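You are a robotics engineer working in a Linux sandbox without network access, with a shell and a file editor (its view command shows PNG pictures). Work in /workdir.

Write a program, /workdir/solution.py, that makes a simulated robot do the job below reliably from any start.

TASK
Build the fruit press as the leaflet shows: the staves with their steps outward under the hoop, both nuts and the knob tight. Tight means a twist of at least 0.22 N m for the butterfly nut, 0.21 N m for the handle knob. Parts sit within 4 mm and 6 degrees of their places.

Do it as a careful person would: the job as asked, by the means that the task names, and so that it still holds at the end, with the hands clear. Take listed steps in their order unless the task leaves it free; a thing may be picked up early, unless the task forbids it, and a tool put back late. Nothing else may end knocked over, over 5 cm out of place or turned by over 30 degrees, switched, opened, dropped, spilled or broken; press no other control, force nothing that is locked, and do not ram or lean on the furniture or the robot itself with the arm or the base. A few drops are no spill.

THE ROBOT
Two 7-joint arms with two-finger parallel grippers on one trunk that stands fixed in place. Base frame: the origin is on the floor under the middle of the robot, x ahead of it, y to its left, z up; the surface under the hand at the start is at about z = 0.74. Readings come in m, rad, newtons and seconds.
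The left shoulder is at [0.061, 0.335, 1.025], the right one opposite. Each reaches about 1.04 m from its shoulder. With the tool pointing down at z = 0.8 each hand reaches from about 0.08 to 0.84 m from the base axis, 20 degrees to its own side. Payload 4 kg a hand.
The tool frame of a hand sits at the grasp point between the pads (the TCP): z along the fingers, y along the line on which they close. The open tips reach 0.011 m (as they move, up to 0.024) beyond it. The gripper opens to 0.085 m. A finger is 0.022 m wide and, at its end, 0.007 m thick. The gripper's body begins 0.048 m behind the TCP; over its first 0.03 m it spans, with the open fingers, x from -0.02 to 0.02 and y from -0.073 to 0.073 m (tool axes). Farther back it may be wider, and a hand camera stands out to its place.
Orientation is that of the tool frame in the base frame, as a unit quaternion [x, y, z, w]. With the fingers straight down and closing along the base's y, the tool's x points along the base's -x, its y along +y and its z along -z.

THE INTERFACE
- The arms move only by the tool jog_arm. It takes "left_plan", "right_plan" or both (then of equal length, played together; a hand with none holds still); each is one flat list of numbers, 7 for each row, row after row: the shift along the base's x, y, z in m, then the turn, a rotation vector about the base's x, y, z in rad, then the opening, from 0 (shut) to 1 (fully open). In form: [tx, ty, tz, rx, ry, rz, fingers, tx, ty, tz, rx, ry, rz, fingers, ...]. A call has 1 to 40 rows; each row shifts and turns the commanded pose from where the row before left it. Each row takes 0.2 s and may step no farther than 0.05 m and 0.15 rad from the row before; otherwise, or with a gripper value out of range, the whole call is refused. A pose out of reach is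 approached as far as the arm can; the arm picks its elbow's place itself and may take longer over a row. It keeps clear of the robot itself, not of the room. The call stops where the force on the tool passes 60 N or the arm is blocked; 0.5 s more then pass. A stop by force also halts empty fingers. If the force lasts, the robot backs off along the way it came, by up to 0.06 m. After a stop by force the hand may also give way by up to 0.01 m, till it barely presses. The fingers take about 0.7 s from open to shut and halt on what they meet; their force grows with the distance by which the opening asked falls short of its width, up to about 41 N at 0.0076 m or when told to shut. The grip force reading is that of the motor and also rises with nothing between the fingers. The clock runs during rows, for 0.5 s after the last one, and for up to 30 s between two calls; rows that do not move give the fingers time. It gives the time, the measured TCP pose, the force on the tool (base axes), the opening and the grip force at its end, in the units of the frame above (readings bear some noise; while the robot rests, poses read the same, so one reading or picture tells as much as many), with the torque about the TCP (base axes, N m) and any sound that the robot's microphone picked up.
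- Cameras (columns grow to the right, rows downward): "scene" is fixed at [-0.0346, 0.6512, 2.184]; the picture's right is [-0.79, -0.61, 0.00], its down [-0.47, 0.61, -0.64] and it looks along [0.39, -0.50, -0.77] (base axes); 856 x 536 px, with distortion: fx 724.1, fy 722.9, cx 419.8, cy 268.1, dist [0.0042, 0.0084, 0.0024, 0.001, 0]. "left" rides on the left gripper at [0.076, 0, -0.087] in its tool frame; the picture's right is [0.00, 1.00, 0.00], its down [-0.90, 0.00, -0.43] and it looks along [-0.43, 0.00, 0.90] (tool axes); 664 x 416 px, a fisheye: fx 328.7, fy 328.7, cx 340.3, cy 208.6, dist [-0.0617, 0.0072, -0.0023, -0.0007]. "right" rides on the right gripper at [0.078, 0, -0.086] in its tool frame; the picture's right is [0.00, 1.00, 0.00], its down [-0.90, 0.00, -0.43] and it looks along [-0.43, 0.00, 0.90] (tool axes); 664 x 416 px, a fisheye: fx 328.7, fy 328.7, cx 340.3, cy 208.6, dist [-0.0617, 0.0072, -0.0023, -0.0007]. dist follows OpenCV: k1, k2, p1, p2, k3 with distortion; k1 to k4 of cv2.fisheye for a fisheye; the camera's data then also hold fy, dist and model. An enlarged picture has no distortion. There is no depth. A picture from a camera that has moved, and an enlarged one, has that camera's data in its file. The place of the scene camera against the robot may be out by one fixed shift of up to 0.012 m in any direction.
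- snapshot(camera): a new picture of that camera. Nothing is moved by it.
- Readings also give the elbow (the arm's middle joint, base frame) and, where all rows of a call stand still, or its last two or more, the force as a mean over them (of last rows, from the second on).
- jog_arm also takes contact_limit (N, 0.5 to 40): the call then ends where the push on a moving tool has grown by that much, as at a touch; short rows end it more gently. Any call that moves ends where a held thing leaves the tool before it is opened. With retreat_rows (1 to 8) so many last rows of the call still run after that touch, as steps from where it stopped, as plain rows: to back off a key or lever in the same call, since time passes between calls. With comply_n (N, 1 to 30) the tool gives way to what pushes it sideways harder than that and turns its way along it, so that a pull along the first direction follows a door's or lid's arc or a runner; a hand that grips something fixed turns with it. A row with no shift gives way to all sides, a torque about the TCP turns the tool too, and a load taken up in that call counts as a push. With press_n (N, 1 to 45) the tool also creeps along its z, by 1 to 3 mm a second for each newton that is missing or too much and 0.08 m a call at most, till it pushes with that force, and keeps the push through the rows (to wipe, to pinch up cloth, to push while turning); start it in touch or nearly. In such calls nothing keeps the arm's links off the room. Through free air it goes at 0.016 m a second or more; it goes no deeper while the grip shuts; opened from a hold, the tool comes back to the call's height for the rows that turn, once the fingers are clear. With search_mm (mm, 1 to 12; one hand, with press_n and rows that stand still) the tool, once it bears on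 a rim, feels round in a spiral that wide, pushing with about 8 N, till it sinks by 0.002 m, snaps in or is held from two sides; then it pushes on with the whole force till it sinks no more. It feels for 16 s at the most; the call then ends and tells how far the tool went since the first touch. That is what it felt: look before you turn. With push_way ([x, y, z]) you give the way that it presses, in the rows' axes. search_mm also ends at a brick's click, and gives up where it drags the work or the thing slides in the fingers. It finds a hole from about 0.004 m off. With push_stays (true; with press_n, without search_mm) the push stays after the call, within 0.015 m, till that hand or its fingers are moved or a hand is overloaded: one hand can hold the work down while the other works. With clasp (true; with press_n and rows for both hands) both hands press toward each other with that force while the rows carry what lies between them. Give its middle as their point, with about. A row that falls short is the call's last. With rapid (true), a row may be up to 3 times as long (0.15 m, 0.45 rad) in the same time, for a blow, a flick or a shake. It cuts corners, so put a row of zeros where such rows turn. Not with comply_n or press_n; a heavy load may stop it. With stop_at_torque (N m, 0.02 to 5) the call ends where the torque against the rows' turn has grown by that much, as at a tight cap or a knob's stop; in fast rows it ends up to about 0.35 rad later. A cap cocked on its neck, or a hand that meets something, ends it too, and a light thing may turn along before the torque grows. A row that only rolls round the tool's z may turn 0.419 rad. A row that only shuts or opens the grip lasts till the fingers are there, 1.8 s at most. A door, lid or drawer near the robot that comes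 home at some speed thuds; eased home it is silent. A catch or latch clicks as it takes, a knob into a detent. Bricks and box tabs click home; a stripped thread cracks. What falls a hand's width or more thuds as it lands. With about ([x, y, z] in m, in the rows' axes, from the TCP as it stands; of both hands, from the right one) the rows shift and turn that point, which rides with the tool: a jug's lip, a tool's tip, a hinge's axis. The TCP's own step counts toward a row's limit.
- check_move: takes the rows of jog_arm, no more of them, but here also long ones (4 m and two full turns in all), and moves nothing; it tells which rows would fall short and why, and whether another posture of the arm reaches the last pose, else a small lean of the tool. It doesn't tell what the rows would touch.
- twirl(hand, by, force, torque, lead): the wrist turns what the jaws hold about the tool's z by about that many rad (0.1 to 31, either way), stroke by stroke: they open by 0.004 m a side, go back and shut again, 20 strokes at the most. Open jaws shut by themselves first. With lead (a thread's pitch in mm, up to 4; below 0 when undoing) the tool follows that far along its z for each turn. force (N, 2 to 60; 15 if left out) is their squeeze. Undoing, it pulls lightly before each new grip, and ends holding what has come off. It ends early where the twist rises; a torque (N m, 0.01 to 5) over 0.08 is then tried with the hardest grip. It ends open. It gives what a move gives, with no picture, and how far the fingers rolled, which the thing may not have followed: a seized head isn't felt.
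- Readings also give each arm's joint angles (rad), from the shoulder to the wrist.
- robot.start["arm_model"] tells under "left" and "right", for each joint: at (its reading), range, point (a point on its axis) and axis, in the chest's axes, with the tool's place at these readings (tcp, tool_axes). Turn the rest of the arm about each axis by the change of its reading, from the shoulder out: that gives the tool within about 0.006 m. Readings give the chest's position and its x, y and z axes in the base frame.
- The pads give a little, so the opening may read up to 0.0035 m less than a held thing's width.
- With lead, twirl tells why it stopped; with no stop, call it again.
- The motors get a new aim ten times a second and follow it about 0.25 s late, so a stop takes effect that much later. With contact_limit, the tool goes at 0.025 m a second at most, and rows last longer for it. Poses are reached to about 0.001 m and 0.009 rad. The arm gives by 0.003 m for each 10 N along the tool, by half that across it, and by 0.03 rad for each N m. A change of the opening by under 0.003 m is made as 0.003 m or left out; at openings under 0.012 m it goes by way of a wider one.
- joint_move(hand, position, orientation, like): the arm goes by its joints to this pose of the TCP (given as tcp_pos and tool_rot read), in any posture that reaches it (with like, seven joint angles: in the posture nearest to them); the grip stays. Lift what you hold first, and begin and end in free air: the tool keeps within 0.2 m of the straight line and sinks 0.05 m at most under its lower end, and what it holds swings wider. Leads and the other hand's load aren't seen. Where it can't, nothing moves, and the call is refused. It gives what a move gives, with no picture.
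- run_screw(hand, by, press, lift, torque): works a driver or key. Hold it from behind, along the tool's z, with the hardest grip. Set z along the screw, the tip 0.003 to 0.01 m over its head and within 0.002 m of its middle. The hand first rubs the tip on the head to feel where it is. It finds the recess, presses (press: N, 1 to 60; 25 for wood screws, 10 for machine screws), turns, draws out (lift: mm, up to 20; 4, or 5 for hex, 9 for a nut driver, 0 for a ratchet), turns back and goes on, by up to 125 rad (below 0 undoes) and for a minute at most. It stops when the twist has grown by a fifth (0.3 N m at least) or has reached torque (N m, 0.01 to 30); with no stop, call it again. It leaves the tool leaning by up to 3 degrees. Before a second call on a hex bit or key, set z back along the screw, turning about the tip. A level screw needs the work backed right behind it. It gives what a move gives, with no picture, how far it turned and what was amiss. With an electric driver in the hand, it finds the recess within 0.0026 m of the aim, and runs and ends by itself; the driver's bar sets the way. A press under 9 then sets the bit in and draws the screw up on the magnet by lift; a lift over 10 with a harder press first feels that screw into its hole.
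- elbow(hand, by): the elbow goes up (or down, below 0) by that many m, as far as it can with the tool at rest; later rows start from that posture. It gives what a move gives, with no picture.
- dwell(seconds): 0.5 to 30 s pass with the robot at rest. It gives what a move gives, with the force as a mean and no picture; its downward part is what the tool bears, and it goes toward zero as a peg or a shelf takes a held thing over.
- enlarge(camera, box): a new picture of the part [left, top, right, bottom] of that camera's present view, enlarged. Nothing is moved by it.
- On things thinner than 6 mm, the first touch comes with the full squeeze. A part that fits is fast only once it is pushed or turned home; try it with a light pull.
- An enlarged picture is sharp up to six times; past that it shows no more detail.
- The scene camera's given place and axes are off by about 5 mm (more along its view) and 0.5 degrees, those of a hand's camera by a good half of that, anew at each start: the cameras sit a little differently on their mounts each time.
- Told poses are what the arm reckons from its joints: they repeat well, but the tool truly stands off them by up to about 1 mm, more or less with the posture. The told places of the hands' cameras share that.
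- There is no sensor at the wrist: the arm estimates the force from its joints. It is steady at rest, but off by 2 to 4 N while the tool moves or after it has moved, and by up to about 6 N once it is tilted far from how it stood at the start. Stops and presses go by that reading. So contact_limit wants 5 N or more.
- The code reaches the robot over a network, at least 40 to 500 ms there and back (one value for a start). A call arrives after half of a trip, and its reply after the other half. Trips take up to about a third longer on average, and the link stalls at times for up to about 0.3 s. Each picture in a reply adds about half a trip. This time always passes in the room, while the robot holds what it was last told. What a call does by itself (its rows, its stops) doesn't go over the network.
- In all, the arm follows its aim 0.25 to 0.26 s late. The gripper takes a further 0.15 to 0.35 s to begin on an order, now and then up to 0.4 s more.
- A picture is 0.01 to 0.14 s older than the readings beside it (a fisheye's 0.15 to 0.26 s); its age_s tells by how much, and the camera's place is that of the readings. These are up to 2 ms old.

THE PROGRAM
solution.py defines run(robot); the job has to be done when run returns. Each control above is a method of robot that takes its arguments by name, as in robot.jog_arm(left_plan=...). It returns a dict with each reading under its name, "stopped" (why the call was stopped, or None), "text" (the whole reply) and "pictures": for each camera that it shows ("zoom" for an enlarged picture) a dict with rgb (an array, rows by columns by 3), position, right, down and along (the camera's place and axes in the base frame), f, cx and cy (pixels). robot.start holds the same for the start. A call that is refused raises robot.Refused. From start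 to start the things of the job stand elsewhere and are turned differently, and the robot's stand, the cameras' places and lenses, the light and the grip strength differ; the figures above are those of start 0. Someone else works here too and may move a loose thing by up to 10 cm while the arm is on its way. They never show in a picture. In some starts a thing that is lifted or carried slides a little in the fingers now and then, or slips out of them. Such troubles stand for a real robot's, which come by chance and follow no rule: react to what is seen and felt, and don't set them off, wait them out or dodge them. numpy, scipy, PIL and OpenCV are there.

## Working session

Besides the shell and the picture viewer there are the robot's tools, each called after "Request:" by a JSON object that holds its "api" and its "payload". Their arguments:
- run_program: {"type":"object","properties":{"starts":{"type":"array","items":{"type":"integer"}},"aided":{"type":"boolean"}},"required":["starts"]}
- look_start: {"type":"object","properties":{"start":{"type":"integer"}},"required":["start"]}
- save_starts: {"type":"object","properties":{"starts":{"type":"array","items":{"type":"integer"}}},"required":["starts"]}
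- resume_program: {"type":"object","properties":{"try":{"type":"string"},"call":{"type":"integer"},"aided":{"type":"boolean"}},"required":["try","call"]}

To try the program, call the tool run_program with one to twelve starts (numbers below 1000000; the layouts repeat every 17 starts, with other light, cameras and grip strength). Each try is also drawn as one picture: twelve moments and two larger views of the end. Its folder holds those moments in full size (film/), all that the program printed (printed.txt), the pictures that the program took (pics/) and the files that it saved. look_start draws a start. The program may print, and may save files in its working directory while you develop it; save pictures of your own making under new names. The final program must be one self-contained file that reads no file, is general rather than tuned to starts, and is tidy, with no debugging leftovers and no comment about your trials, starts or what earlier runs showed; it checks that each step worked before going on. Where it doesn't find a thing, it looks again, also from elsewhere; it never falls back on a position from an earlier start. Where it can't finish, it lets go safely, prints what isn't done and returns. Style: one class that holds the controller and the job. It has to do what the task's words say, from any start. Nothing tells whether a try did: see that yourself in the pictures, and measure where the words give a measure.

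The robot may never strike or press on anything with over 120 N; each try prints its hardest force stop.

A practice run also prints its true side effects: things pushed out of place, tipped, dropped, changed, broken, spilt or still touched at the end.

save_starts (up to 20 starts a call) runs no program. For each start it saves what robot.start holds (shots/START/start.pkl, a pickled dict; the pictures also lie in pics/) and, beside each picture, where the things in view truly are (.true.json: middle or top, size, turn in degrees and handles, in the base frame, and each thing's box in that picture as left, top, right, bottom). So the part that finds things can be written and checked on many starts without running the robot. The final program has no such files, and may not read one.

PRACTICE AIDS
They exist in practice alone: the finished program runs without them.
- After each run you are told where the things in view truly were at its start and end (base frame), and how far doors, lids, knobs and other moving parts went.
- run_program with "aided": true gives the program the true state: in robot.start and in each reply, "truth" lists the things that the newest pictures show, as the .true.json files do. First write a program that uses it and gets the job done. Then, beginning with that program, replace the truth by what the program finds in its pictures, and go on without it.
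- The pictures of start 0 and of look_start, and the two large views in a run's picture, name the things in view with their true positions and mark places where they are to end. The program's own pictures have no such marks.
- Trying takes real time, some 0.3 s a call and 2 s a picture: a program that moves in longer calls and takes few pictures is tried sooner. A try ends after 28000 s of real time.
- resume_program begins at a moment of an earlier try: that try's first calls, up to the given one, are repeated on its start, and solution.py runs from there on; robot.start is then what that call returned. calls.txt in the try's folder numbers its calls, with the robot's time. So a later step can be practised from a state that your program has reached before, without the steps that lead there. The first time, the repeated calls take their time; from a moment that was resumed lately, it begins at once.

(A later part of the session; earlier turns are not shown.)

View /tmp/a.png

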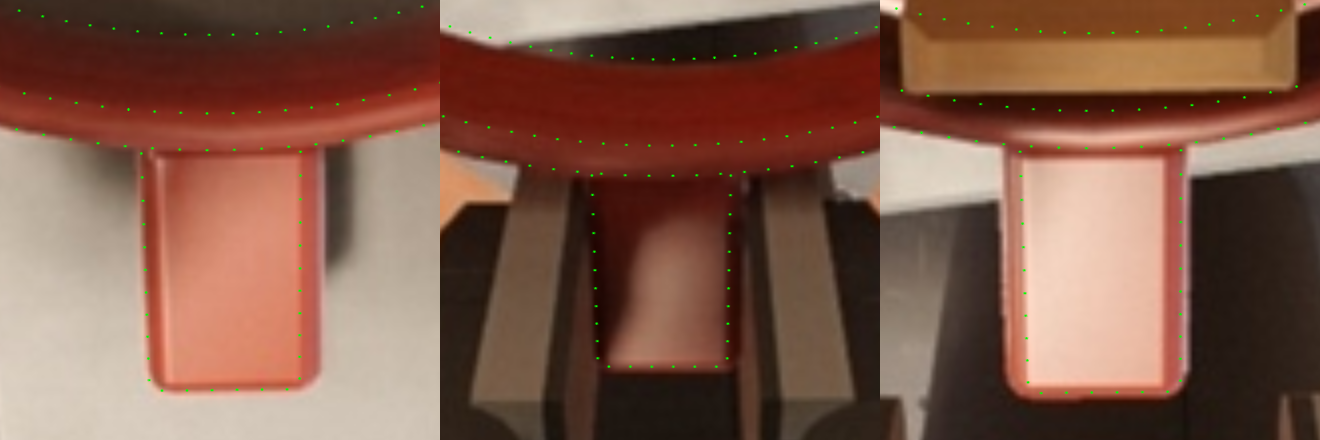

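```bash
cd /workdir && ls -la . src dev && cat src/a_geometry.py src/b_shapes.py
```

```text
.:
total 100
drwxr-xr-x  9 agent agent  4096 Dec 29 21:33 .
drwxr-xr-x 22 root  root   4096 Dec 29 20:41 ..
drwxr-xr-x  2 agent agent  4096 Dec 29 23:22 __pycache__
drwxr-xr-x  2 agent agent  4096 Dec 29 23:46 dev
drwxr-xr-x  2 agent agent  4096 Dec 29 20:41 pics
drwxr-xr-x 32 agent agent  4096 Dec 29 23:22 runs
drwxr-xr-x 19 agent agent  4096 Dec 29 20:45 shots
-rw-r--r--  1 agent agent 59311 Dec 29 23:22 solution.py
drwxr-xr-x  2 agent agent  4096 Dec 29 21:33 src
drwxr-xr-x  3 agent agent  4096 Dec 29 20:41 start0

dev:
total 156
drwxr-xr-x 2 agent agent  4096 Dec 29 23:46 .
drwxr-xr-x 9 agent agent  4096 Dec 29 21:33 ..
-rw-r--r-- 1 agent agent  1756 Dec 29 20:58 P1.pkl
-rw-r--r-- 1 agent agent  8927 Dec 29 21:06 P2.pkl
-rw-r--r-- 1 agent agent 10349 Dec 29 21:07 P3.pkl
-rw-r--r-- 1 agent agent  9001 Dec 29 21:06 Q2.pkl
-rwxr-xr-x 1 agent agent   227 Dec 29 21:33 build.sh
-rw-r--r-- 1 agent agent   689 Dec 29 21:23 col0.py
-rw-r--r-- 1 agent agent  4202 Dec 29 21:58 debug.py
-rw-r--r-- 1 agent agent  1631 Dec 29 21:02 ex1.py
-rw-r--r-- 1 agent agent   964 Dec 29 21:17 ex2.py
-rw-r--r-- 1 agent agent  1122 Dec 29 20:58 fit1.py
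-rw-r--r-- 1 agent agent  2045 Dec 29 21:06 fit2.py
-rw-r--r-- 1 agent agent  1471 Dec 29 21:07 fit3.py
-rw-r--r-- 1 agent agent  1709 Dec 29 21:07 fit4.py
-rw-r--r-- 1 agent agent  1341 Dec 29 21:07 fit5.py
-rw-r--r-- 1 agent agent  2356 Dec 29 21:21 fit6.py
-rw-r--r-- 1 agent agent  2082 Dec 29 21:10 layouts.py
-rw-r--r-- 1 agent agent  3984 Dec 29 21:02 lib0.py
-rw-r--r-- 1 agent agent  5089 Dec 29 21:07 models0.py
-rw-r--r-- 1 agent agent   841 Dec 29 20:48 mont.py
-rw-r--r-- 1 agent agent  1560 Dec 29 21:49 off.py
-rw-r--r-- 1 agent agent  1303 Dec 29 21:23 ortho0.py
-rw-r--r-- 1 agent agent  1541 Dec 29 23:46 sim.py
-rw-r--r-- 1 agent agent  2386 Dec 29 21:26 t1.py
-rw-r--r-- 1 agent agent  1111 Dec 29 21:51 t2.py
-rw-r--r-- 1 agent agent  1316 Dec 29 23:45 t3.py
-rw-r--r-- 1 agent agent   339 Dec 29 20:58 tri.py
-rw-r--r-- 1 agent agent  7601 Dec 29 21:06 vis0.py
-rw-r--r-- 1 agent agent   350 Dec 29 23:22 x.py

src:
total 72
drwxr-xr-x 2 agent agent  4096 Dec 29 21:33 .
drwxr-xr-x 9 agent agent  4096 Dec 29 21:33 ..
-rw-r--r-- 1 agent agent  6439 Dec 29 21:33 a_geometry.py
-rw-r--r-- 1 agent agent 12469 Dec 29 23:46 b_shapes.py
-rw-r--r-- 1 agent agent 12631 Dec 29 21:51 c_pictures.py
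-rw-r--r-- 1 agent agent 23237 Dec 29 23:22 d_builder.py
"""Builds the table-top fruit press from its loose parts, in the leaflet's order.

Every part has a small solid model. The hand cameras first find the parts by colour and outline; the
models' edges are then fitted to enlarged pictures before each grasp and before each insertion, so that
the held part and its seat are always measured against each other in one picture.

A pose is a 4x4 matrix. Models are written in mm, everything else is in m, rad and N.
"""
import functools
import itertools
from types import SimpleNamespace as Record

import cv2
import numpy as np
from numpy.linalg import inv, norm
from scipy.spatial import ConvexHull
from scipy.spatial.transform import Rotation

MM = 0.001
DEG = np.pi / 180


# ---------------------------------------------------------------- poses

def pose(x=0.0, y=0.0, z=0.0, rx=0.0, ry=0.0, rz=0.0):
    """The pose with this position and rotation vector."""
    matrix = np.eye(4)
    matrix[:3, :3] = Rotation.from_rotvec((rx, ry, rz)).as_matrix()
    matrix[:3, 3] = x, y, z
    return matrix


def numbers(matrix):
    """Position and rotation vector of a pose."""
    return np.r_[matrix[:3, 3], Rotation.from_matrix(matrix[:3, :3]).as_rotvec()]


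def pose_of_axes(position, x, y, z):
    return pose(*position, *Rotation.from_matrix(np.column_stack((x, y, z))).as_rotvec())


def apply(matrix, points):
    return np.asarray(points) @ matrix[:3, :3].T + matrix[:3, 3]


def unit(vectors):
    return vectors / np.maximum(norm(vectors, axis=-1, keepdims=True), 1e-12)


def wrap(angle):
    return (angle + np.pi) % (2 * np.pi) - np.pi


def heading(vector):
    return np.arctan2(vector[1], vector[0])


def raised(matrix, height):
    return pose(z=height) @ matrix


def grid(*axes):
    return np.stack(np.meshgrid(*axes, indexing="ij"), -1).reshape(-1, len(axes))


DOWN = pose(rx=np.pi)
HALF_TURN = pose(rz=np.pi)


# ---------------------------------------------------------------- solid models

def rectangle(x0, x1, y0, y1, z):
    return np.array([(x0, y0, z), (x1, y0, z), (x1, y1, z), (x0, y1, z)], float)


def circle(radius, z, x=0.0, corners=48):
    angles = np.arange(corners) * 2 * np.pi / corners
    return np.column_stack((x + radius * np.cos(angles), radius * np.sin(angles), np.full(corners, z)))


def loft(sections, colour=None, rims=None, sides=True, hole=False, solid=True, turn=0.0):
    """A convex body (or a hole) through cross-sections that run counter-clockwise, from the bottom up.

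    Its edges are rows of: start, end, the normals of both faces, and whether it shows only as an outline.
    """
    here = apply(pose(rz=turn), np.array(sections) * MM)
    ahead = np.roll(here, -1, 1)
    count = here.shape[1]
    walls = unit(np.cross((ahead - here)[:-1] + (ahead - here)[1:], np.diff(here + ahead, axis=0)))
    walls *= -1 if hole else 1
    lid = np.tile(unit(np.cross(here[-1], ahead[-1]).sum(0)), (1, count, 1))
    faces = np.concatenate((walls[:1] if hole else -lid, walls, lid))
    edges = [np.zeros((0, 13))]
    for k in range(len(here)) if rims is None else rims:
        edges.append(np.column_stack((here[k], ahead[k], faces[k], faces[k + 1], np.zeros(count))))
    for k in range(len(walls) if sides and not hole else 0):
        edges.append(np.column_stack((here[k], here[k + 1], walls[k], np.roll(walls[k], 1, 0),
                                      np.full(count, count > 12))))
    corners = here[:, ::max(1, count // 24)].reshape(-1, 3) if solid and not hole else None
    return Record(edges=np.vstack(edges), corners=corners, colour=colour)


def box(x0, x1, y0, y1, z0, z1, colour=None, **options):
    return loft([rectangle(x0, x1, y0, y1, z) for z in (z0, z1)], colour, **options)


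def lathe(profile, colour=None, x=0.0, corners=48, **options):
    return loft([circle(radius, z, x, corners) for radius, z in profile], colour, **options)


def plate(outline, y0, y1, colour=None, **options):
    """A flat body with this outline in x and z, between two planes of y."""
    return loft([[(x, y, z) for x, z in outline] for y in (y1, y0)], colour, **options)


def model(pieces, spacing=2.0):
    """Joins pieces: points along their edges for the pictures, and convex hulls for sight and clearance."""
    edges = np.vstack([piece.edges for piece in pieces])
    counts = np.maximum(1, np.round(norm(edges[:, 3:6] - edges[:, :3], axis=1) / (spacing * MM))).astype(int)
    along = np.concatenate([(np.arange(count) + 0.5) / count for count in counts])
    edges = np.repeat(edges, counts, 0)
    spans = edges[:, 3:6] - edges[:, :3]
    solids = [piece for piece in pieces if piece.corners is not None]
    hulls = [np.unique(ConvexHull(piece.corners).equations.round(6), axis=0) for piece in solids]
    points = edges[:, :3] + along[:, None] * spans
    low, high = points.min(0), points.max(0)
    bulk = np.vstack([points] + [piece.corners for piece in solids])
    bulk = bulk[np.unique(np.floor(bulk / (4 * MM)), axis=0, return_index=True)[1]]
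    return Record(points=points, tangents=unit(spans), normals=edges[:, 6:12].reshape(-1, 2, 3),
                  smooth=edges[:, 12] > 0, solids=solids, bulk=bulk, planes=np.vstack(hulls),
                  firsts=np.cumsum([0] + [len(hull) for hull in hulls[:-1]]),
                  low=low, high=high, middle=(low + high) / 2, radius=norm(high - low) / 2)


def distances(shape, points):
    """How far each point is outside each solid of a model (negative inside)."""
    return np.maximum.reduceat(points @ shape.planes[:, :3].T + shape.planes[:, 3], shape.firsts, axis=1)


def hidden(shape, points, eye):
    """Which points the model hides from the eye, all in the model's frame."""
    rays = eye - points
    share = np.clip(((shape.middle - points) * rays).sum(1) / (rays * rays).sum(1), 0, 1)
    result = norm(points + share[:, None] * rays - shape.middle, axis=1) < shape.radius
    if result.any():
        points, rays = points[result] + 0.3 * MM * unit(rays[result]), rays[result]
        slope = rays @ shape.planes[:, :3].T
        slope[np.abs(slope) < 1e-12] = 1e-12
        crossing = -(points @ shape.planes[:, :3].T + shape.planes[:, 3] + 0.1 * MM) / slope
        enters = np.maximum.reduceat(np.where(slope < 0, crossing, 0), shape.firsts, axis=1)
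        leaves = np.minimum.reduceat(np.where(slope > 0, crossing, 1), shape.firsts, axis=1)
        result[result] = (np.maximum(enters, 0) < np.minimum(leaves, 1)).any(1)
    return result


# ---------------------------------------------------------------- the parts

POST = 98.1
SLOT_ANGLES = (18 + 36 * np.arange(10)) * DEG
BOTH_ENDS = (0, np.pi)


def basin_model():
    """The posts stand on its x axis and the spout points along -y."""
    pieces = [lathe([(81.8, 0), (86, 24)], "red", corners=96),
              lathe([(82, 5), (82, 24)], corners=96, hole=True, rims=[1]),
              lathe([(74.2, 5), (74.2, 27.8)], corners=96, rims=[1], sides=False, solid=False),
              lathe([(41.8, 5), (41.8, 27.8)], hole=True, rims=[1]),
              box(-15, 15, -117, -84, 8, 16, "red", rims=[1], sides=False)]
    for angle in SLOT_ANGLES:
        pieces.append(loft([rectangle(49.92, 61.23, -14.13, 14.13, 26.3), rectangle(48.75, 62.4, -15.3, 15.3, 27.8)],
                           hole=True, turn=angle))
    for end in BOTH_ENDS:
        pieces += [box(80, 112, -20, 20, 0, 5, "red", rims=[1], sides=False, turn=end),
                   lathe([(11, 4), (11, 26)], "red", POST, 16, rims=[], sides=False, turn=end),
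                   lathe([(6.9, 26), (6.9, 140)], None, POST, 24, rims=[1], turn=end),
                   lathe([(4, 140), (4, 177.3), (3.2, 178.3)], None, POST, 24, rims=[2], turn=end)]
    return model(pieces, 2.5)


def stave_model():
    """Its step faces +y."""
    top = [rectangle(-14, 14, -5.5, 0.9, 79), rectangle(-14, 14, -5.5, 0.9, 95), rectangle(-11.4, 11.4, -5.5, -3, 102)]
    return model([box(-14, 14, -5.5, 5.5, 0, 79, "wood"), loft(top, "wood", rims=[1, 2])], 2)


def hoop_model():
    """Its lugs lie on the y axis."""
    pieces = [lathe([(62.1, 0), (62.1, 15.5)], corners=96, solid=False),
              lathe([(59.1, 0), (59.1, 15.5)], corners=96, hole=True)]
    pieces += [box(-6, 6, 62, 84, 0.5, 14, "red", turn=end) for end in BOTH_ENDS]
    pieces += [box(59.3, 61.5, -8, 8, 0, 15.5, "red", rims=[], sides=False, turn=k * 15 * DEG) for k in range(24)]
    return model(pieces, 2)


def beam_model():
    """The beam along x, with the press plate below it and the screw above."""
    pieces = [box(-112, 112, -16, 16, 40, 62, "wood"),
              lathe([(46, 0), (46, 14)], "wood"),
              lathe([(13.4, 62), (13.4, 67)], corners=6, turn=30 * DEG),
              lathe([(6, 67), (6, 85.5)], corners=16, rims=[], sides=False),
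              lathe([(10, 85.5), (10, 88.7)], corners=32),
              box(-5, 5, -5, 5, 88.7, 98),
              lathe([(4, 100), (4, 111.3), (3.2, 112.3)], corners=24, rims=[2])]
    pieces += [lathe([(4.76, 40), (4.76, 62)], None, POST, 24, hole=True, rims=[1], turn=end) for end in BOTH_ENDS]
    return model(pieces, 1.5)


def handle_model():
    pieces = [lathe([(13, 0), (13, 12)], "red", corners=32), box(-5.1, 5.1, -5.1, 5.1, 0, 12, hole=True, rims=[1])]
    for end in BOTH_ENDS:
        pieces += [lathe([(6, 0), (8.9, 3), (8.9, 9), (6, 12)], "red", 58.2, 24, rims=[1, 2, 3], turn=end),
                   box(10, 58, -5.8, 5.8, 2.5, 9.3, "red", turn=end)]
    return model(pieces, 1)


def nut_model():
    wing = [(7, 3), (12.6, 3.7), (18.8, 12), (18.8, 20), (12.7, 20), (7, 10.7)]
    pieces = [lathe([(9, 0), (7.5, 10.7)], "brass", corners=32),
              lathe([(4.4, 0), (4.4, 10.7)], corners=24, hole=True, rims=[1])]
    return model(pieces + [plate(wing, -1.8, 1.8, "brass", turn=end) for end in BOTH_ENDS], 0.7)


def knob_model():
    flutes = 1 + 0.028 * np.cos(np.arange(48) * np.pi / 2)
    profile = [(14.95, 0), (14.95, 15), (14.07, 18.3), (9, 21.4)]
    return model([loft([circle(radius * flutes, z) for radius, z in profile], "black", rims=[0, 2, 3])], 1)


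SHAPES = {"basin": basin_model(), "stave": stave_model(), "hoop": hoop_model(), "beam": beam_model(),
          "handle": handle_model(), "nut": nut_model(), "knob": knob_model(),
          "rack": model([box(-94, 94, -17, 17, 0, 19, "wood")]),
          "leaflet": model([plate([(0, 0), (175, 0), (141, 265)], -211, 211, "paper")], 10)}


# ---------------------------------------------------------------- the robot

HANDS = ("left", "right")
SIDE = {"left": 1, "right": -1}
SHOULDER = {hand: np.array([0.061, 0.335 * SIDE[hand], 1.025]) for hand in HANDS}
UPPER_ARM, FOREARM, WRIST_TO_TCP = 0.4208, 0.3143, 0.3095
FULL_WIDTH = 0.0852
NOMINAL_MOUNT = pose_of_axes((0.0764, 0, -0.0863), (0, 1, 0), (-0.9026, 0, -0.4305), (-0.4305, 0, 0.9026))


def tip_reach(width):
    """How far the fingertips stand beyond the TCP at this opening."""
    return (11 + 57.15 * (np.cos(np.arcsin(width / (114.3 * MM) - 0.1)) - 0.764)) * MM


@functools.lru_cache(maxsize=256)
def gripper_model(width, whole=True):
    """The fingers at this opening, in the tool frame; whole adds the wrist and what it carries."""
    half, tip = width / MM / 2, tip_reach(width) / MM
    root = tip - 37.4
    pieces = [loft([rectangle(-20, 20, -45, 45, -98), rectangle(-20, 20, -45, 45, -80),
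                    rectangle(-20, 20, -12, 12, -47)])]
    for end in BOTH_ENDS:
        pieces += [loft([rectangle(-x, x, half, half + 6.6, z) for x, z in ((11, root), (11, tip - 3), (8, tip))],
                        turn=end),
                   box(-8, 8, half + 6.6, half + 15.5, root, tip - 7, turn=end),
                   loft([rectangle(-19.5, 19.5, 6, 19, -72), rectangle(-19.5, 19.5, half, half + 13, root)], turn=end),
                   loft([rectangle(-14, 14, 40, 70, -75), rectangle(-14, 14, half, half + 31, root)], turn=end)]
    if whole:
        pieces += [lathe([(40, -300), (40, -96)], corners=12), box(38, 102, -14, 14, -118, -80),
                   box(-56, -30, -20, 20, -118, -82), box(0, 83, -56, 56, -167, -142)]
    return model(pieces, 6)


def pads_model():
    """The wide-open pads in detail, from which a hand camera learns how it sits on its mount."""
    arc = [(6.3 + 4.7 * np.cos(angle), 6.3 + 4.7 * np.sin(angle)) for angle in np.linspace(0, np.pi / 2, 5)]
    outline = [(-11, -26.4), (11, -26.4)] + arc + [(-x, z) for x, z in reversed(arc)]
    pieces = []
    for end in BOTH_ENDS:
        pieces += [plate(outline, 44.16, 49.2, sides=False, turn=end),
                   plate(outline, 42.6, 44.16, rims=[1], sides=False, turn=end)]
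    for piece in pieces:
        piece.edges = piece.edges[np.maximum(piece.edges[:, 2], piece.edges[:, 5]) > -20 * MM]
    return model(pieces, 1)


def strain(hand, tool):
    """How awkward a pose is for the arm with its elbow up; infinite where it is out of reach."""
    wrist = tool[:3, 3] - WRIST_TO_TCP * tool[:3, 2] - SHOULDER[hand]
    stretch = norm(wrist)
    if not 0.3 < stretch < 0.728:
        return np.inf
    outward = wrist / stretch
    foot = (UPPER_ARM ** 2 - FOREARM ** 2 + stretch ** 2) / (2 * stretch)
    elbow = foot * outward + np.sqrt(UPPER_ARM ** 2 - foot ** 2) * unit((0, 0, 1) - outward[2] * outward)
    forearm = unit(wrist - elbow) @ tool[:3, :3]
    bend, roll = np.arccos(forearm[2]), abs(heading(forearm))
    if not 0.35 < bend < 1.97 or roll > 2.65:
        return np.inf
    return 0.1 * roll + 2 * max(0, roll - 2.1) + 30 * max(0, stretch - 0.69) + 3 * max(0, bend - 1.85)


def drawn_in(hand, tool):
    """The pose itself if the arm reaches it, or else the first that it does on the way to its shoulder."""
    inward = unit((SHOULDER[hand] - tool[:3, 3]) * (1, 1, 0))
    nearer = (pose(*inward * distance) @ tool for distance in np.arange(0, 0.25, 0.005))
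    return next((option for option in nearer if np.isfinite(strain(hand, option))), tool)


def ascent(hand, tool, height):
    """The way up from a pose to a height: straight up, and inward where the arm's reach demands it."""
    rise = max(0.0, height - tool[2, 3])
    if np.isfinite(strain(hand, raised(tool, rise))):
        return [raised(tool, rise)]
    return [drawn_in(hand, raised(tool, part)) for part in np.linspace(0, rise, 2 + int(rise / 0.05))[1:]]


def tilt_and_swing(hand, tool, roll=0.0):
    """An orientation as a tilt from straight down and a heading, wound so that the wrist is near this roll."""
    axis = np.cross((0, 0, -1), tool[:3, 2])
    tilt = unit(axis) * np.arctan2(norm(axis), -tool[2, 2])
    bearing = heading(tool[:3, 3] - WRIST_TO_TCP * tool[:3, 2] - SHOULDER[hand]) + roll
    return np.r_[tilt[:2], bearing + wrap(heading(pose(0, 0, 0, *-tilt)[:3, :3] @ tool[:3, 0]) - bearing)]


def roll_of(hand, tool):
    """How far the wrist is wound counter-clockwise, seen from above, from the middle of its range."""
    return wrap(tilt_and_swing(hand, tool)[2] - heading(tool[:3, 3] - WRIST_TO_TCP * tool[:3, 2] - SHOULDER[hand]))


def glide(hand, start, goal, roll, pace):
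    """Poses, one for each row, that ease from start to goal without winding the wrist past its end."""
    first = np.r_[start[:3, 3], tilt_and_swing(hand, start, roll)]
    change = np.r_[goal[:3, 3], tilt_and_swing(hand, goal)] - first
    if abs(wrap(change[5])) < 0.3:
        change[5] = wrap(change[5])
    rows = max(norm(change[:3]) / pace, norm(change[3:]) / 0.135, 1)
    count = int(rows + 2.99) if rows > 1 else 1
    speeds = np.minimum(np.minimum(np.arange(count) + 1, count - np.arange(count)), 3)
    states = first + np.cumsum(speeds)[:, None] / speeds.sum() * change
    return [pose(*state[:5]) @ pose(rz=state[5]) @ DOWN for state in states]


# ---------------------------------------------------------------- how the parts are held and where they go

def grasp(centre, yaw, tilt, depth, width, final=True, cost=0.0):
    """Pads that meet a part round centre and close along its y turned by yaw; their tips go depth farther (mm).

    A final grasp is good for fitting the part; the others serve only to move it.
    """
    place = pose(*np.array(centre) * MM, rz=yaw * DEG) @ pose(ry=tilt * DEG) @ DOWN
    beyond = (depth - 4.5 * abs(np.sin(2 * tilt * DEG))) * MM
    return Record(place=place @ pose(z=beyond - tip_reach(width * MM)), width=width * MM, final=final,
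                  cost=cost + abs(tilt) / 10)


TILTS = (0, 6, -6, 12, -12, 18, -18, 25, -25)
FLIPS = (0, 180)
GRASPS = {
    "stave": [grasp((0, -2.3, 91.5), yaw, tilt, 10.5, 6.4) for yaw in FLIPS for tilt in TILTS],
    "hoop": [grasp((0, 75.5 * end, 7.5), -90 * end + flip, tilt, 5.5, 12, not flip)
             for end in (1, -1) for flip in FLIPS for tilt in TILTS],
    "beam": [grasp((26 * np.cos(yaw * DEG), 0, 52), yaw, tilt, 9, 32) for yaw in FLIPS for tilt in TILTS],
    "handle": [grasp((0, 0, 6.5), flip + yaw, tilt, 4.5, 26, cost=abs(yaw) / 10)
               for flip in FLIPS for yaw in (0, 20, -20) for tilt in TILTS],
    "nut": [grasp((0, 0, 16), 90 + flip, tilt, 7, 37.6, not tilt) for flip in FLIPS for tilt in TILTS],
    "knob": [grasp((0, 0, 9), yaw, tilt, 6, 29.7, not tilt) for yaw in range(15, 360, 30) for tilt in TILTS],
    "basin": [grasp((63.2 * np.cos(yaw * DEG), 63.2 * np.sin(yaw * DEG), 18), yaw + 90 + flip, 0, 7, 45.6)
              for yaw in range(0, 360, 10) for flip in FLIPS],
}

SLOTS = [pose(rz=angle) @ pose(55.57 * MM, 0, 9 * MM, rz=-90 * DEG) for angle in SLOT_ANGLES]
RACK_SLOTS = [pose(36 * MM * k, 0, 5 * MM) for k in range(-2, 3)]
ANY_WAY = np.arange(0, 360, 15) * DEG

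# The leaflet's steps: what is done, with which kind of part, and every way it may sit, in the basin's frame.
STEPS = (("the five staves away from the spout", "stave", SLOTS[:5]),
         ("the five staves on the spout's side", "stave", SLOTS[5:]),
         ("the hoop", "hoop", [pose(z=88 * MM, rz=end) for end in BOTH_ENDS]),
         ("the beam", "beam", [pose(z=100 * MM, rz=end) for end in BOTH_ENDS]),
         ("the butterfly nuts", "nut", [pose(x * MM, 0, 162 * MM, rz=yaw) for x in (POST, -POST) for yaw in ANY_WAY]),
         ("the handle", "handle", [pose(z=188.5 * MM, rz=end) for end in BOTH_ENDS]),
         ("the knob", "knob", [pose(z=200.3 * MM, rz=yaw) for yaw in ANY_WAY[::2]]))

THREADED = ("nut", "knob")
PITCH = 1.25 * MM
TWIST = 0.33

# For each part: the height above its seat at which it begins to engage.
ENTRY = {"stave": 18.8 * MM, "hoop": 23 * MM, "beam": 38.3 * MM, "nut": 16.3 * MM, "handle": 24 * MM, "knob": 12 * MM}

# For each thing: the colour by which it is sought, and the headings that are tried, in degrees.
LOOKS = {"leaflet": ("paper", range(-30, 31, 3)), "basin": ("red", range(0, 360, 6)), "beam": ("wood", range(0, 180, 5)),
         "rack": ("wood", range(0, 180, 5)), "hoop": ("red", range(0, 180, 6)), "handle": ("red", range(0, 180, 6)),
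         "stave": ("wood", range(0, 360, 6)), "nut": ("brass", range(0, 180, 10)), "knob": ("black", (0, 15))}
```

```bash
cd /workdir && cat src/c_pictures.py
```

```text
# ---------------------------------------------------------------- pictures

def make_view(picture, mount, width):
    """A picture with its camera's true pose and the features in which edges and colours are sought."""
    told = pose_of_axes(picture["position"], picture["right"], picture["down"], picture["along"])
    tool = told @ inv(NOMINAL_MOUNT)
    red, green, blue = cv2.split(np.log(cv2.GaussianBlur(picture["rgb"].astype(np.float32), (0, 0), 0.8) + 20))
    return Record(tool=tool, camera=tool @ mount, width=width, f=picture["f"], centre=(picture["cx"], picture["cy"]),
                  fisheye=picture["dist"][:4] if picture.get("model") == "fisheye" else None,
                  features=np.dstack(((red + green + blue) / 3, 1.5 * (red - green), 1.5 * (green - blue))))


def project(view, points):
    """Pixels of points that are given in the base frame."""
    local = apply(inv(view.camera), points)
    if view.fisheye is None:
        scale = 1 / np.maximum(local[:, 2], 1e-4)
    else:
        radius = np.maximum(np.hypot(local[:, 0], local[:, 1]), 1e-9)
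        angle = np.arctan2(radius, local[:, 2])
        scale = angle * np.polyval([*view.fisheye[::-1], 1], np.minimum(angle, 1.3) ** 2) / radius
    return local[:, :2] * scale[:, None] * view.f + view.centre


def in_picture(view, pixels):
    inside = ((pixels > 4) & (pixels < np.array(view.features.shape[1::-1]) - 5)).all(1)
    return inside if view.fisheye is None else inside & (norm(pixels - view.centre, axis=1) < 0.94 * view.f)


def visible_edges(view, bodies, blockers):
    """Points and tangents of those edges of the bodies that the camera sees. A body is a model and its pose."""
    eye = view.camera[:3, 3]
    points, tangents = [], []
    for shape, place in bodies:
        facing = np.einsum("ijk,ik->ij", shape.normals, unit(apply(inv(place), eye) - shape.points))
        seen = np.where(shape.smooth, facing.prod(1) < 0, facing.max(1) > 0.02)
        points.append(apply(place, shape.points[seen]))
        tangents.append(shape.tangents[seen] @ place[:3, :3].T)
    points, tangents = np.vstack(points), np.vstack(tangents)
    keep = in_picture(view, project(view, points)) & (norm(np.cross(tangents, unit(points - eye)), axis=1) > 0.25)
    for shape, place in bodies + blockers:
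        keep[keep] = ~hidden(shape, apply(inv(place), points[keep]), apply(inv(place), eye))
    return points[keep], tangents[keep]


def edge_strengths(view, points, tangents, frame, span):
    """The picture's contrast within span pixels across each edge, and how the edge shifts as the frame moves."""
    pixels = project(view, points)
    along = unit(project(view, points + 1e-4 * tangents) - pixels)
    across = along[:, ::-1] * (-1, 1)
    axes = frame[:3, :3].T
    motions = [*axes, *(np.cross(axis, points - frame[:3, 3]) for axis in axes)]
    shifts = np.column_stack([((project(view, points + 1e-5 * motion) - pixels) * across).sum(1) / 1e-5
                              for motion in motions])
    line = pixels[:, None] + np.arange(-span - 1, span + 2)[:, None] * across[:, None]
    values = sum(cv2.remap(view.features, (line + side * along[:, None]).astype(np.float32), None, cv2.INTER_LINEAR,
                           borderMode=cv2.BORDER_REPLICATE) for side in (-2, 0, 2)) / 3
    return norm(values[:, 2:] - values[:, :-2], axis=2), shifts


def ridges(strengths):
    """The strengths with all but their clear local maxima set to zero."""
    inner = strengths[:, 1:-1]
    return np.pad(inner * ((inner >= strengths[:, :-2]) & (inner > strengths[:, 2:]) & (inner > 0.03)), ((0, 0), (1, 1)))


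def telling_edges(shifts, limits):
    """Indices of 400 edge points, drawn so that every way of moving is witnessed by equally many."""
    travel = shifts * limits
    leverage = np.cumsum((travel @ inv(travel.T @ travel + len(travel) * np.eye(6)) * travel).sum(1))
    return np.searchsorted(leverage, (np.arange(400) + 0.5) / 400 * leverage[-1])


def vote(strengths, shifts, limits, tolerance):
    """The motion, within the limits, that brings most edges onto contrast."""
    span = strengths.shape[1] // 2
    travel = limits * np.percentile(np.abs(shifts), 80, axis=0)
    step = max(1.5, tolerance, travel.max() / 15)
    counts = (travel / step).astype(int) * (travel >= np.sort(travel)[-3])
    motions = grid(*(np.linspace(-limit, limit, 2 * count + 1) * (count > 0) for limit, count in zip(limits, counts)))
    reward = np.minimum(ridges(strengths) / 0.15, 1)
    reward = np.max([np.roll(reward, k, 1) * np.exp(-0.5 * (k / step) ** 2) for k in range(-8, 9)], axis=0)
    columns = (motions.astype(np.float32) @ shifts.T.astype(np.float32) + span + 0.5).astype(np.int32)
    total = reward[np.arange(len(shifts)), np.clip(columns, 0, 2 * span)].mean(1)
    return motions[np.argmax(total - 0.02 * ((motions / limits) ** 2).sum(1))]


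def nearest_edges(strengths):
    """Offset, in pixels, and weight of the most likely edge on each line."""
    span = strengths.shape[1] // 2
    offsets = np.arange(-span, span + 1)
    peaks = ridges(strengths)
    best = np.clip(np.argmax(np.sqrt(peaks) * np.exp(-1.4 * (offsets / span) ** 2), axis=1), 1, 2 * span - 1)
    rows = np.arange(len(best))
    before, top, after = (strengths[rows, best + k] for k in (-1, 0, 1))
    fraction = np.clip(0.5 * (before - after) / np.minimum(before - 2 * top + after, -1e-9), -0.5, 0.5)
    return offsets[best] + fraction, np.minimum(peaks[rows, best] / 0.15, 1)


def fit_edges(views, bodies, blockers, frame, limits):
    """Moves bodies as one, by about the limits along and round the frame's axes at most, to match the views.

    Returns that motion, in the base frame, and the share of the visible edges that the pictures bear out.
    """
    limits = np.array(limits, float)
    motion = np.zeros(6)
    for stage, reach in enumerate((None, 5, 3.4, 2.5, 2.5)):
        if stage < 2:
            begun = frame @ pose(*motion) @ inv(frame)
            moved = [(shape, begun @ place) for shape, place in bodies]
            sights = [(view, *visible_edges(view, moved, blockers(view))) for view in views]
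            sights = [sight for sight in sights if len(sight[1]) > 20]
            if not sights:
                return np.eye(4), 0.0
            tolerance = max(1.2, *(0.3 * MM * view.f / norm(points - view.camera[:3, 3], axis=1).mean()
                                   for view, points, _ in sights))
        if stage == 0:
            farthest = max(np.abs(edge_strengths(*sight, frame, 1)[1] * limits).sum(1).max() for sight in sights)
            reach = min(110, 8 + farthest) / tolerance
        now = frame @ pose(*motion)
        since = now @ inv(frame) @ inv(begun)
        found = [edge_strengths(view, apply(since, points), tangents, now, round(reach * tolerance))
                 for view, points, tangents in sights]
        strengths, shifts = (np.vstack(part) for part in zip(*found))
        telling = telling_edges(shifts, limits)
        if stage == 0:
            motion = vote(strengths[telling], shifts[telling], limits, tolerance)
            continue
        offsets, weights = nearest_edges(strengths)
        prior, step = (6 * tolerance / limits) ** 2, np.zeros(6)
        for _ in range(6):
            trust = weights / (1 + ((offsets - shifts @ step) / (reach * tolerance / 4)) ** 2) ** 1.5
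            step = np.linalg.solve(shifts.T @ (shifts * trust[:, None]) + np.diag(prior),
                                   shifts.T @ (trust * offsets) - prior * motion)
        motion = numbers(pose(*motion) @ pose(*step))
    agreed = (weights > 0) & (np.abs(offsets - shifts @ step) < tolerance)
    return frame @ pose(*motion) @ inv(frame), agreed[telling].mean()


# ---------------------------------------------------------------- maps of the table

TABLE = 0.74
CELL = 2 * MM
MAP_X, MAP_Y = np.arange(0.2, 1.0, CELL), np.arange(-0.72, 0.64, CELL)
LEVELS = (4 * MM, 10 * MM, 50 * MM)


def outline_mask(view, bodies, margin):
    """The pixels that the bodies cover, widened by a margin."""
    mask = np.zeros(view.features.shape[:2], np.uint8)
    for shape, place in bodies:
        for solid in shape.solids:
            corners = solid.corners
            if len(corners) <= 12:
                corners = np.vstack([(corners[:, None] * share + corners * (1 - share)).reshape(-1, 3)
                                     for share in (0, 0.25, 0.5)])
            pixels = project(view, apply(place, corners))
            cv2.fillConvexPoly(mask, cv2.convexHull(pixels.round().astype(np.int32)), 1)
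    return cv2.dilate(mask, np.ones((2 * margin + 1, 2 * margin + 1), np.uint8)) > 0


def add_maps(view):
    """Gives a wide view its colour pictures, and the pixel and weight of every map cell at each level."""
    shape = len(MAP_X), len(MAP_Y)
    view.cells, view.weights = [], []
    for level in LEVELS:
        points = grid(MAP_X, MAP_Y, [TABLE + level])
        pixels = project(view, points)
        view.cells.append(pixels.reshape(*shape, 2).astype(np.float32))
        weights = in_picture(view, pixels) * (0.3 / norm(points - view.camera[:3, 3], axis=1)) ** 4
        view.weights.append(weights.reshape(shape).astype(np.float32))
    view.fingers = outline_mask(view, [(gripper_model(view.width, False), view.tool)], 10)
    on_table = (view.weights[0] > 0) & (np.abs(MAP_X - 0.6) < 0.15)[:, None] & (np.abs(MAP_Y) < 0.55)
    columns, rows = view.cells[0][on_table].astype(int).T
    grey = np.median(view.features[rows, columns][~view.fingers[rows, columns]], axis=0)
    luma, redness, yellowness = cv2.split(view.features - grey)
    luma = luma - cv2.medianBlur(np.clip(luma * 40 + 128, 0, 255).astype(np.uint8), 61) / np.float32(40) + 3.2
    warm = np.clip((redness + yellowness - 0.25) / 0.5, 0, 1)
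    view.colours = {"red": np.clip((redness - 0.25) / 0.4, 0, 1), "wood": np.clip((yellowness - 0.2) / 0.3, 0, 1),
                    "brass": np.clip((yellowness - 0.4 * redness - 0.1) / 0.3, 0, 1), "warm": warm,
                    "black": np.clip((-luma - 0.1) / 0.35, 0, 1) * (1 - warm), "paper": np.clip(luma / 0.15, -1, 1)}
    return view


def colour_maps(views, colour, known):
    """At each level, how strongly the views show this colour at each cell; known bodies are left out."""
    total, weight = np.zeros((2, len(LEVELS), len(MAP_X), len(MAP_Y)), np.float32)
    for view in views:
        clear = (~(view.fingers | outline_mask(view, known, 3))).astype(np.float32)
        for k, cells in enumerate(view.cells):
            both = cv2.remap(np.dstack((view.colours[colour] * clear, clear)), cells, None, cv2.INTER_LINEAR)
            total[k] += both[..., 0] * view.weights[k]
            weight[k] += both[..., 1] * view.weights[k]
    return total / (weight + 0.02)


def stencil(bodies):
    """At each level, square pictures that are positive inside the bodies' coloured solids and negative round them."""
    reach = max(norm(apply(place, shape.points)[:, :2], axis=1).max() for shape, place in bodies)
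    steps = np.arange(-int(reach / CELL) - 7, int(reach / CELL) + 8) * CELL
    gap = np.full((len(LEVELS), len(steps), len(steps)), 1.0)
    for k, (shape, place) in itertools.product(range(len(LEVELS)), bodies):
        coloured = [solid.colour is not None for solid in shape.solids]
        gaps = distances(shape, apply(inv(place), grid(steps, steps, [LEVELS[k]])))[:, coloured].min(1)
        gap[k] = np.minimum(gap[k], gaps.reshape(gap[k].shape))
    inside = (gap < 0) & (gap > -8 * MM)
    outside = (gap > 4 * MM) & (gap < 12 * MM) & inside.any((1, 2), keepdims=True)
    return (inside / inside.sum() - outside / outside.sum()).astype(np.float32)


def best_matches(maps, stencils, yaws, allowed, count):
    """The best few (score, pose) of stencils on maps, at least 2 cm apart."""
    middle = (stencils.shape[1] - 1) / 2
    best, best_yaw = np.full(allowed.shape, -1, np.float32), np.zeros(allowed.shape)
    for yaw in yaws:
        turn = cv2.getRotationMatrix2D((middle, middle), yaw / DEG, 1)
        score = sum(cv2.filter2D(level, -1, cv2.warpAffine(kernel, turn, kernel.shape), borderType=cv2.BORDER_CONSTANT)
                    for level, kernel in zip(maps, stencils) if kernel.any())
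        best_yaw[score > best] = yaw
        best = np.maximum(best, score)
    best[~allowed] = -1
    matches = []
    for _ in range(count):
        row, column = np.unravel_index(best.argmax(), best.shape)
        matches.append((float(best[row, column]), pose(MAP_X[row], MAP_Y[column], TABLE, rz=best_yaw[row, column])))
        cv2.circle(best, (int(column), int(row)), 10, -1, -1)
    return matches
```

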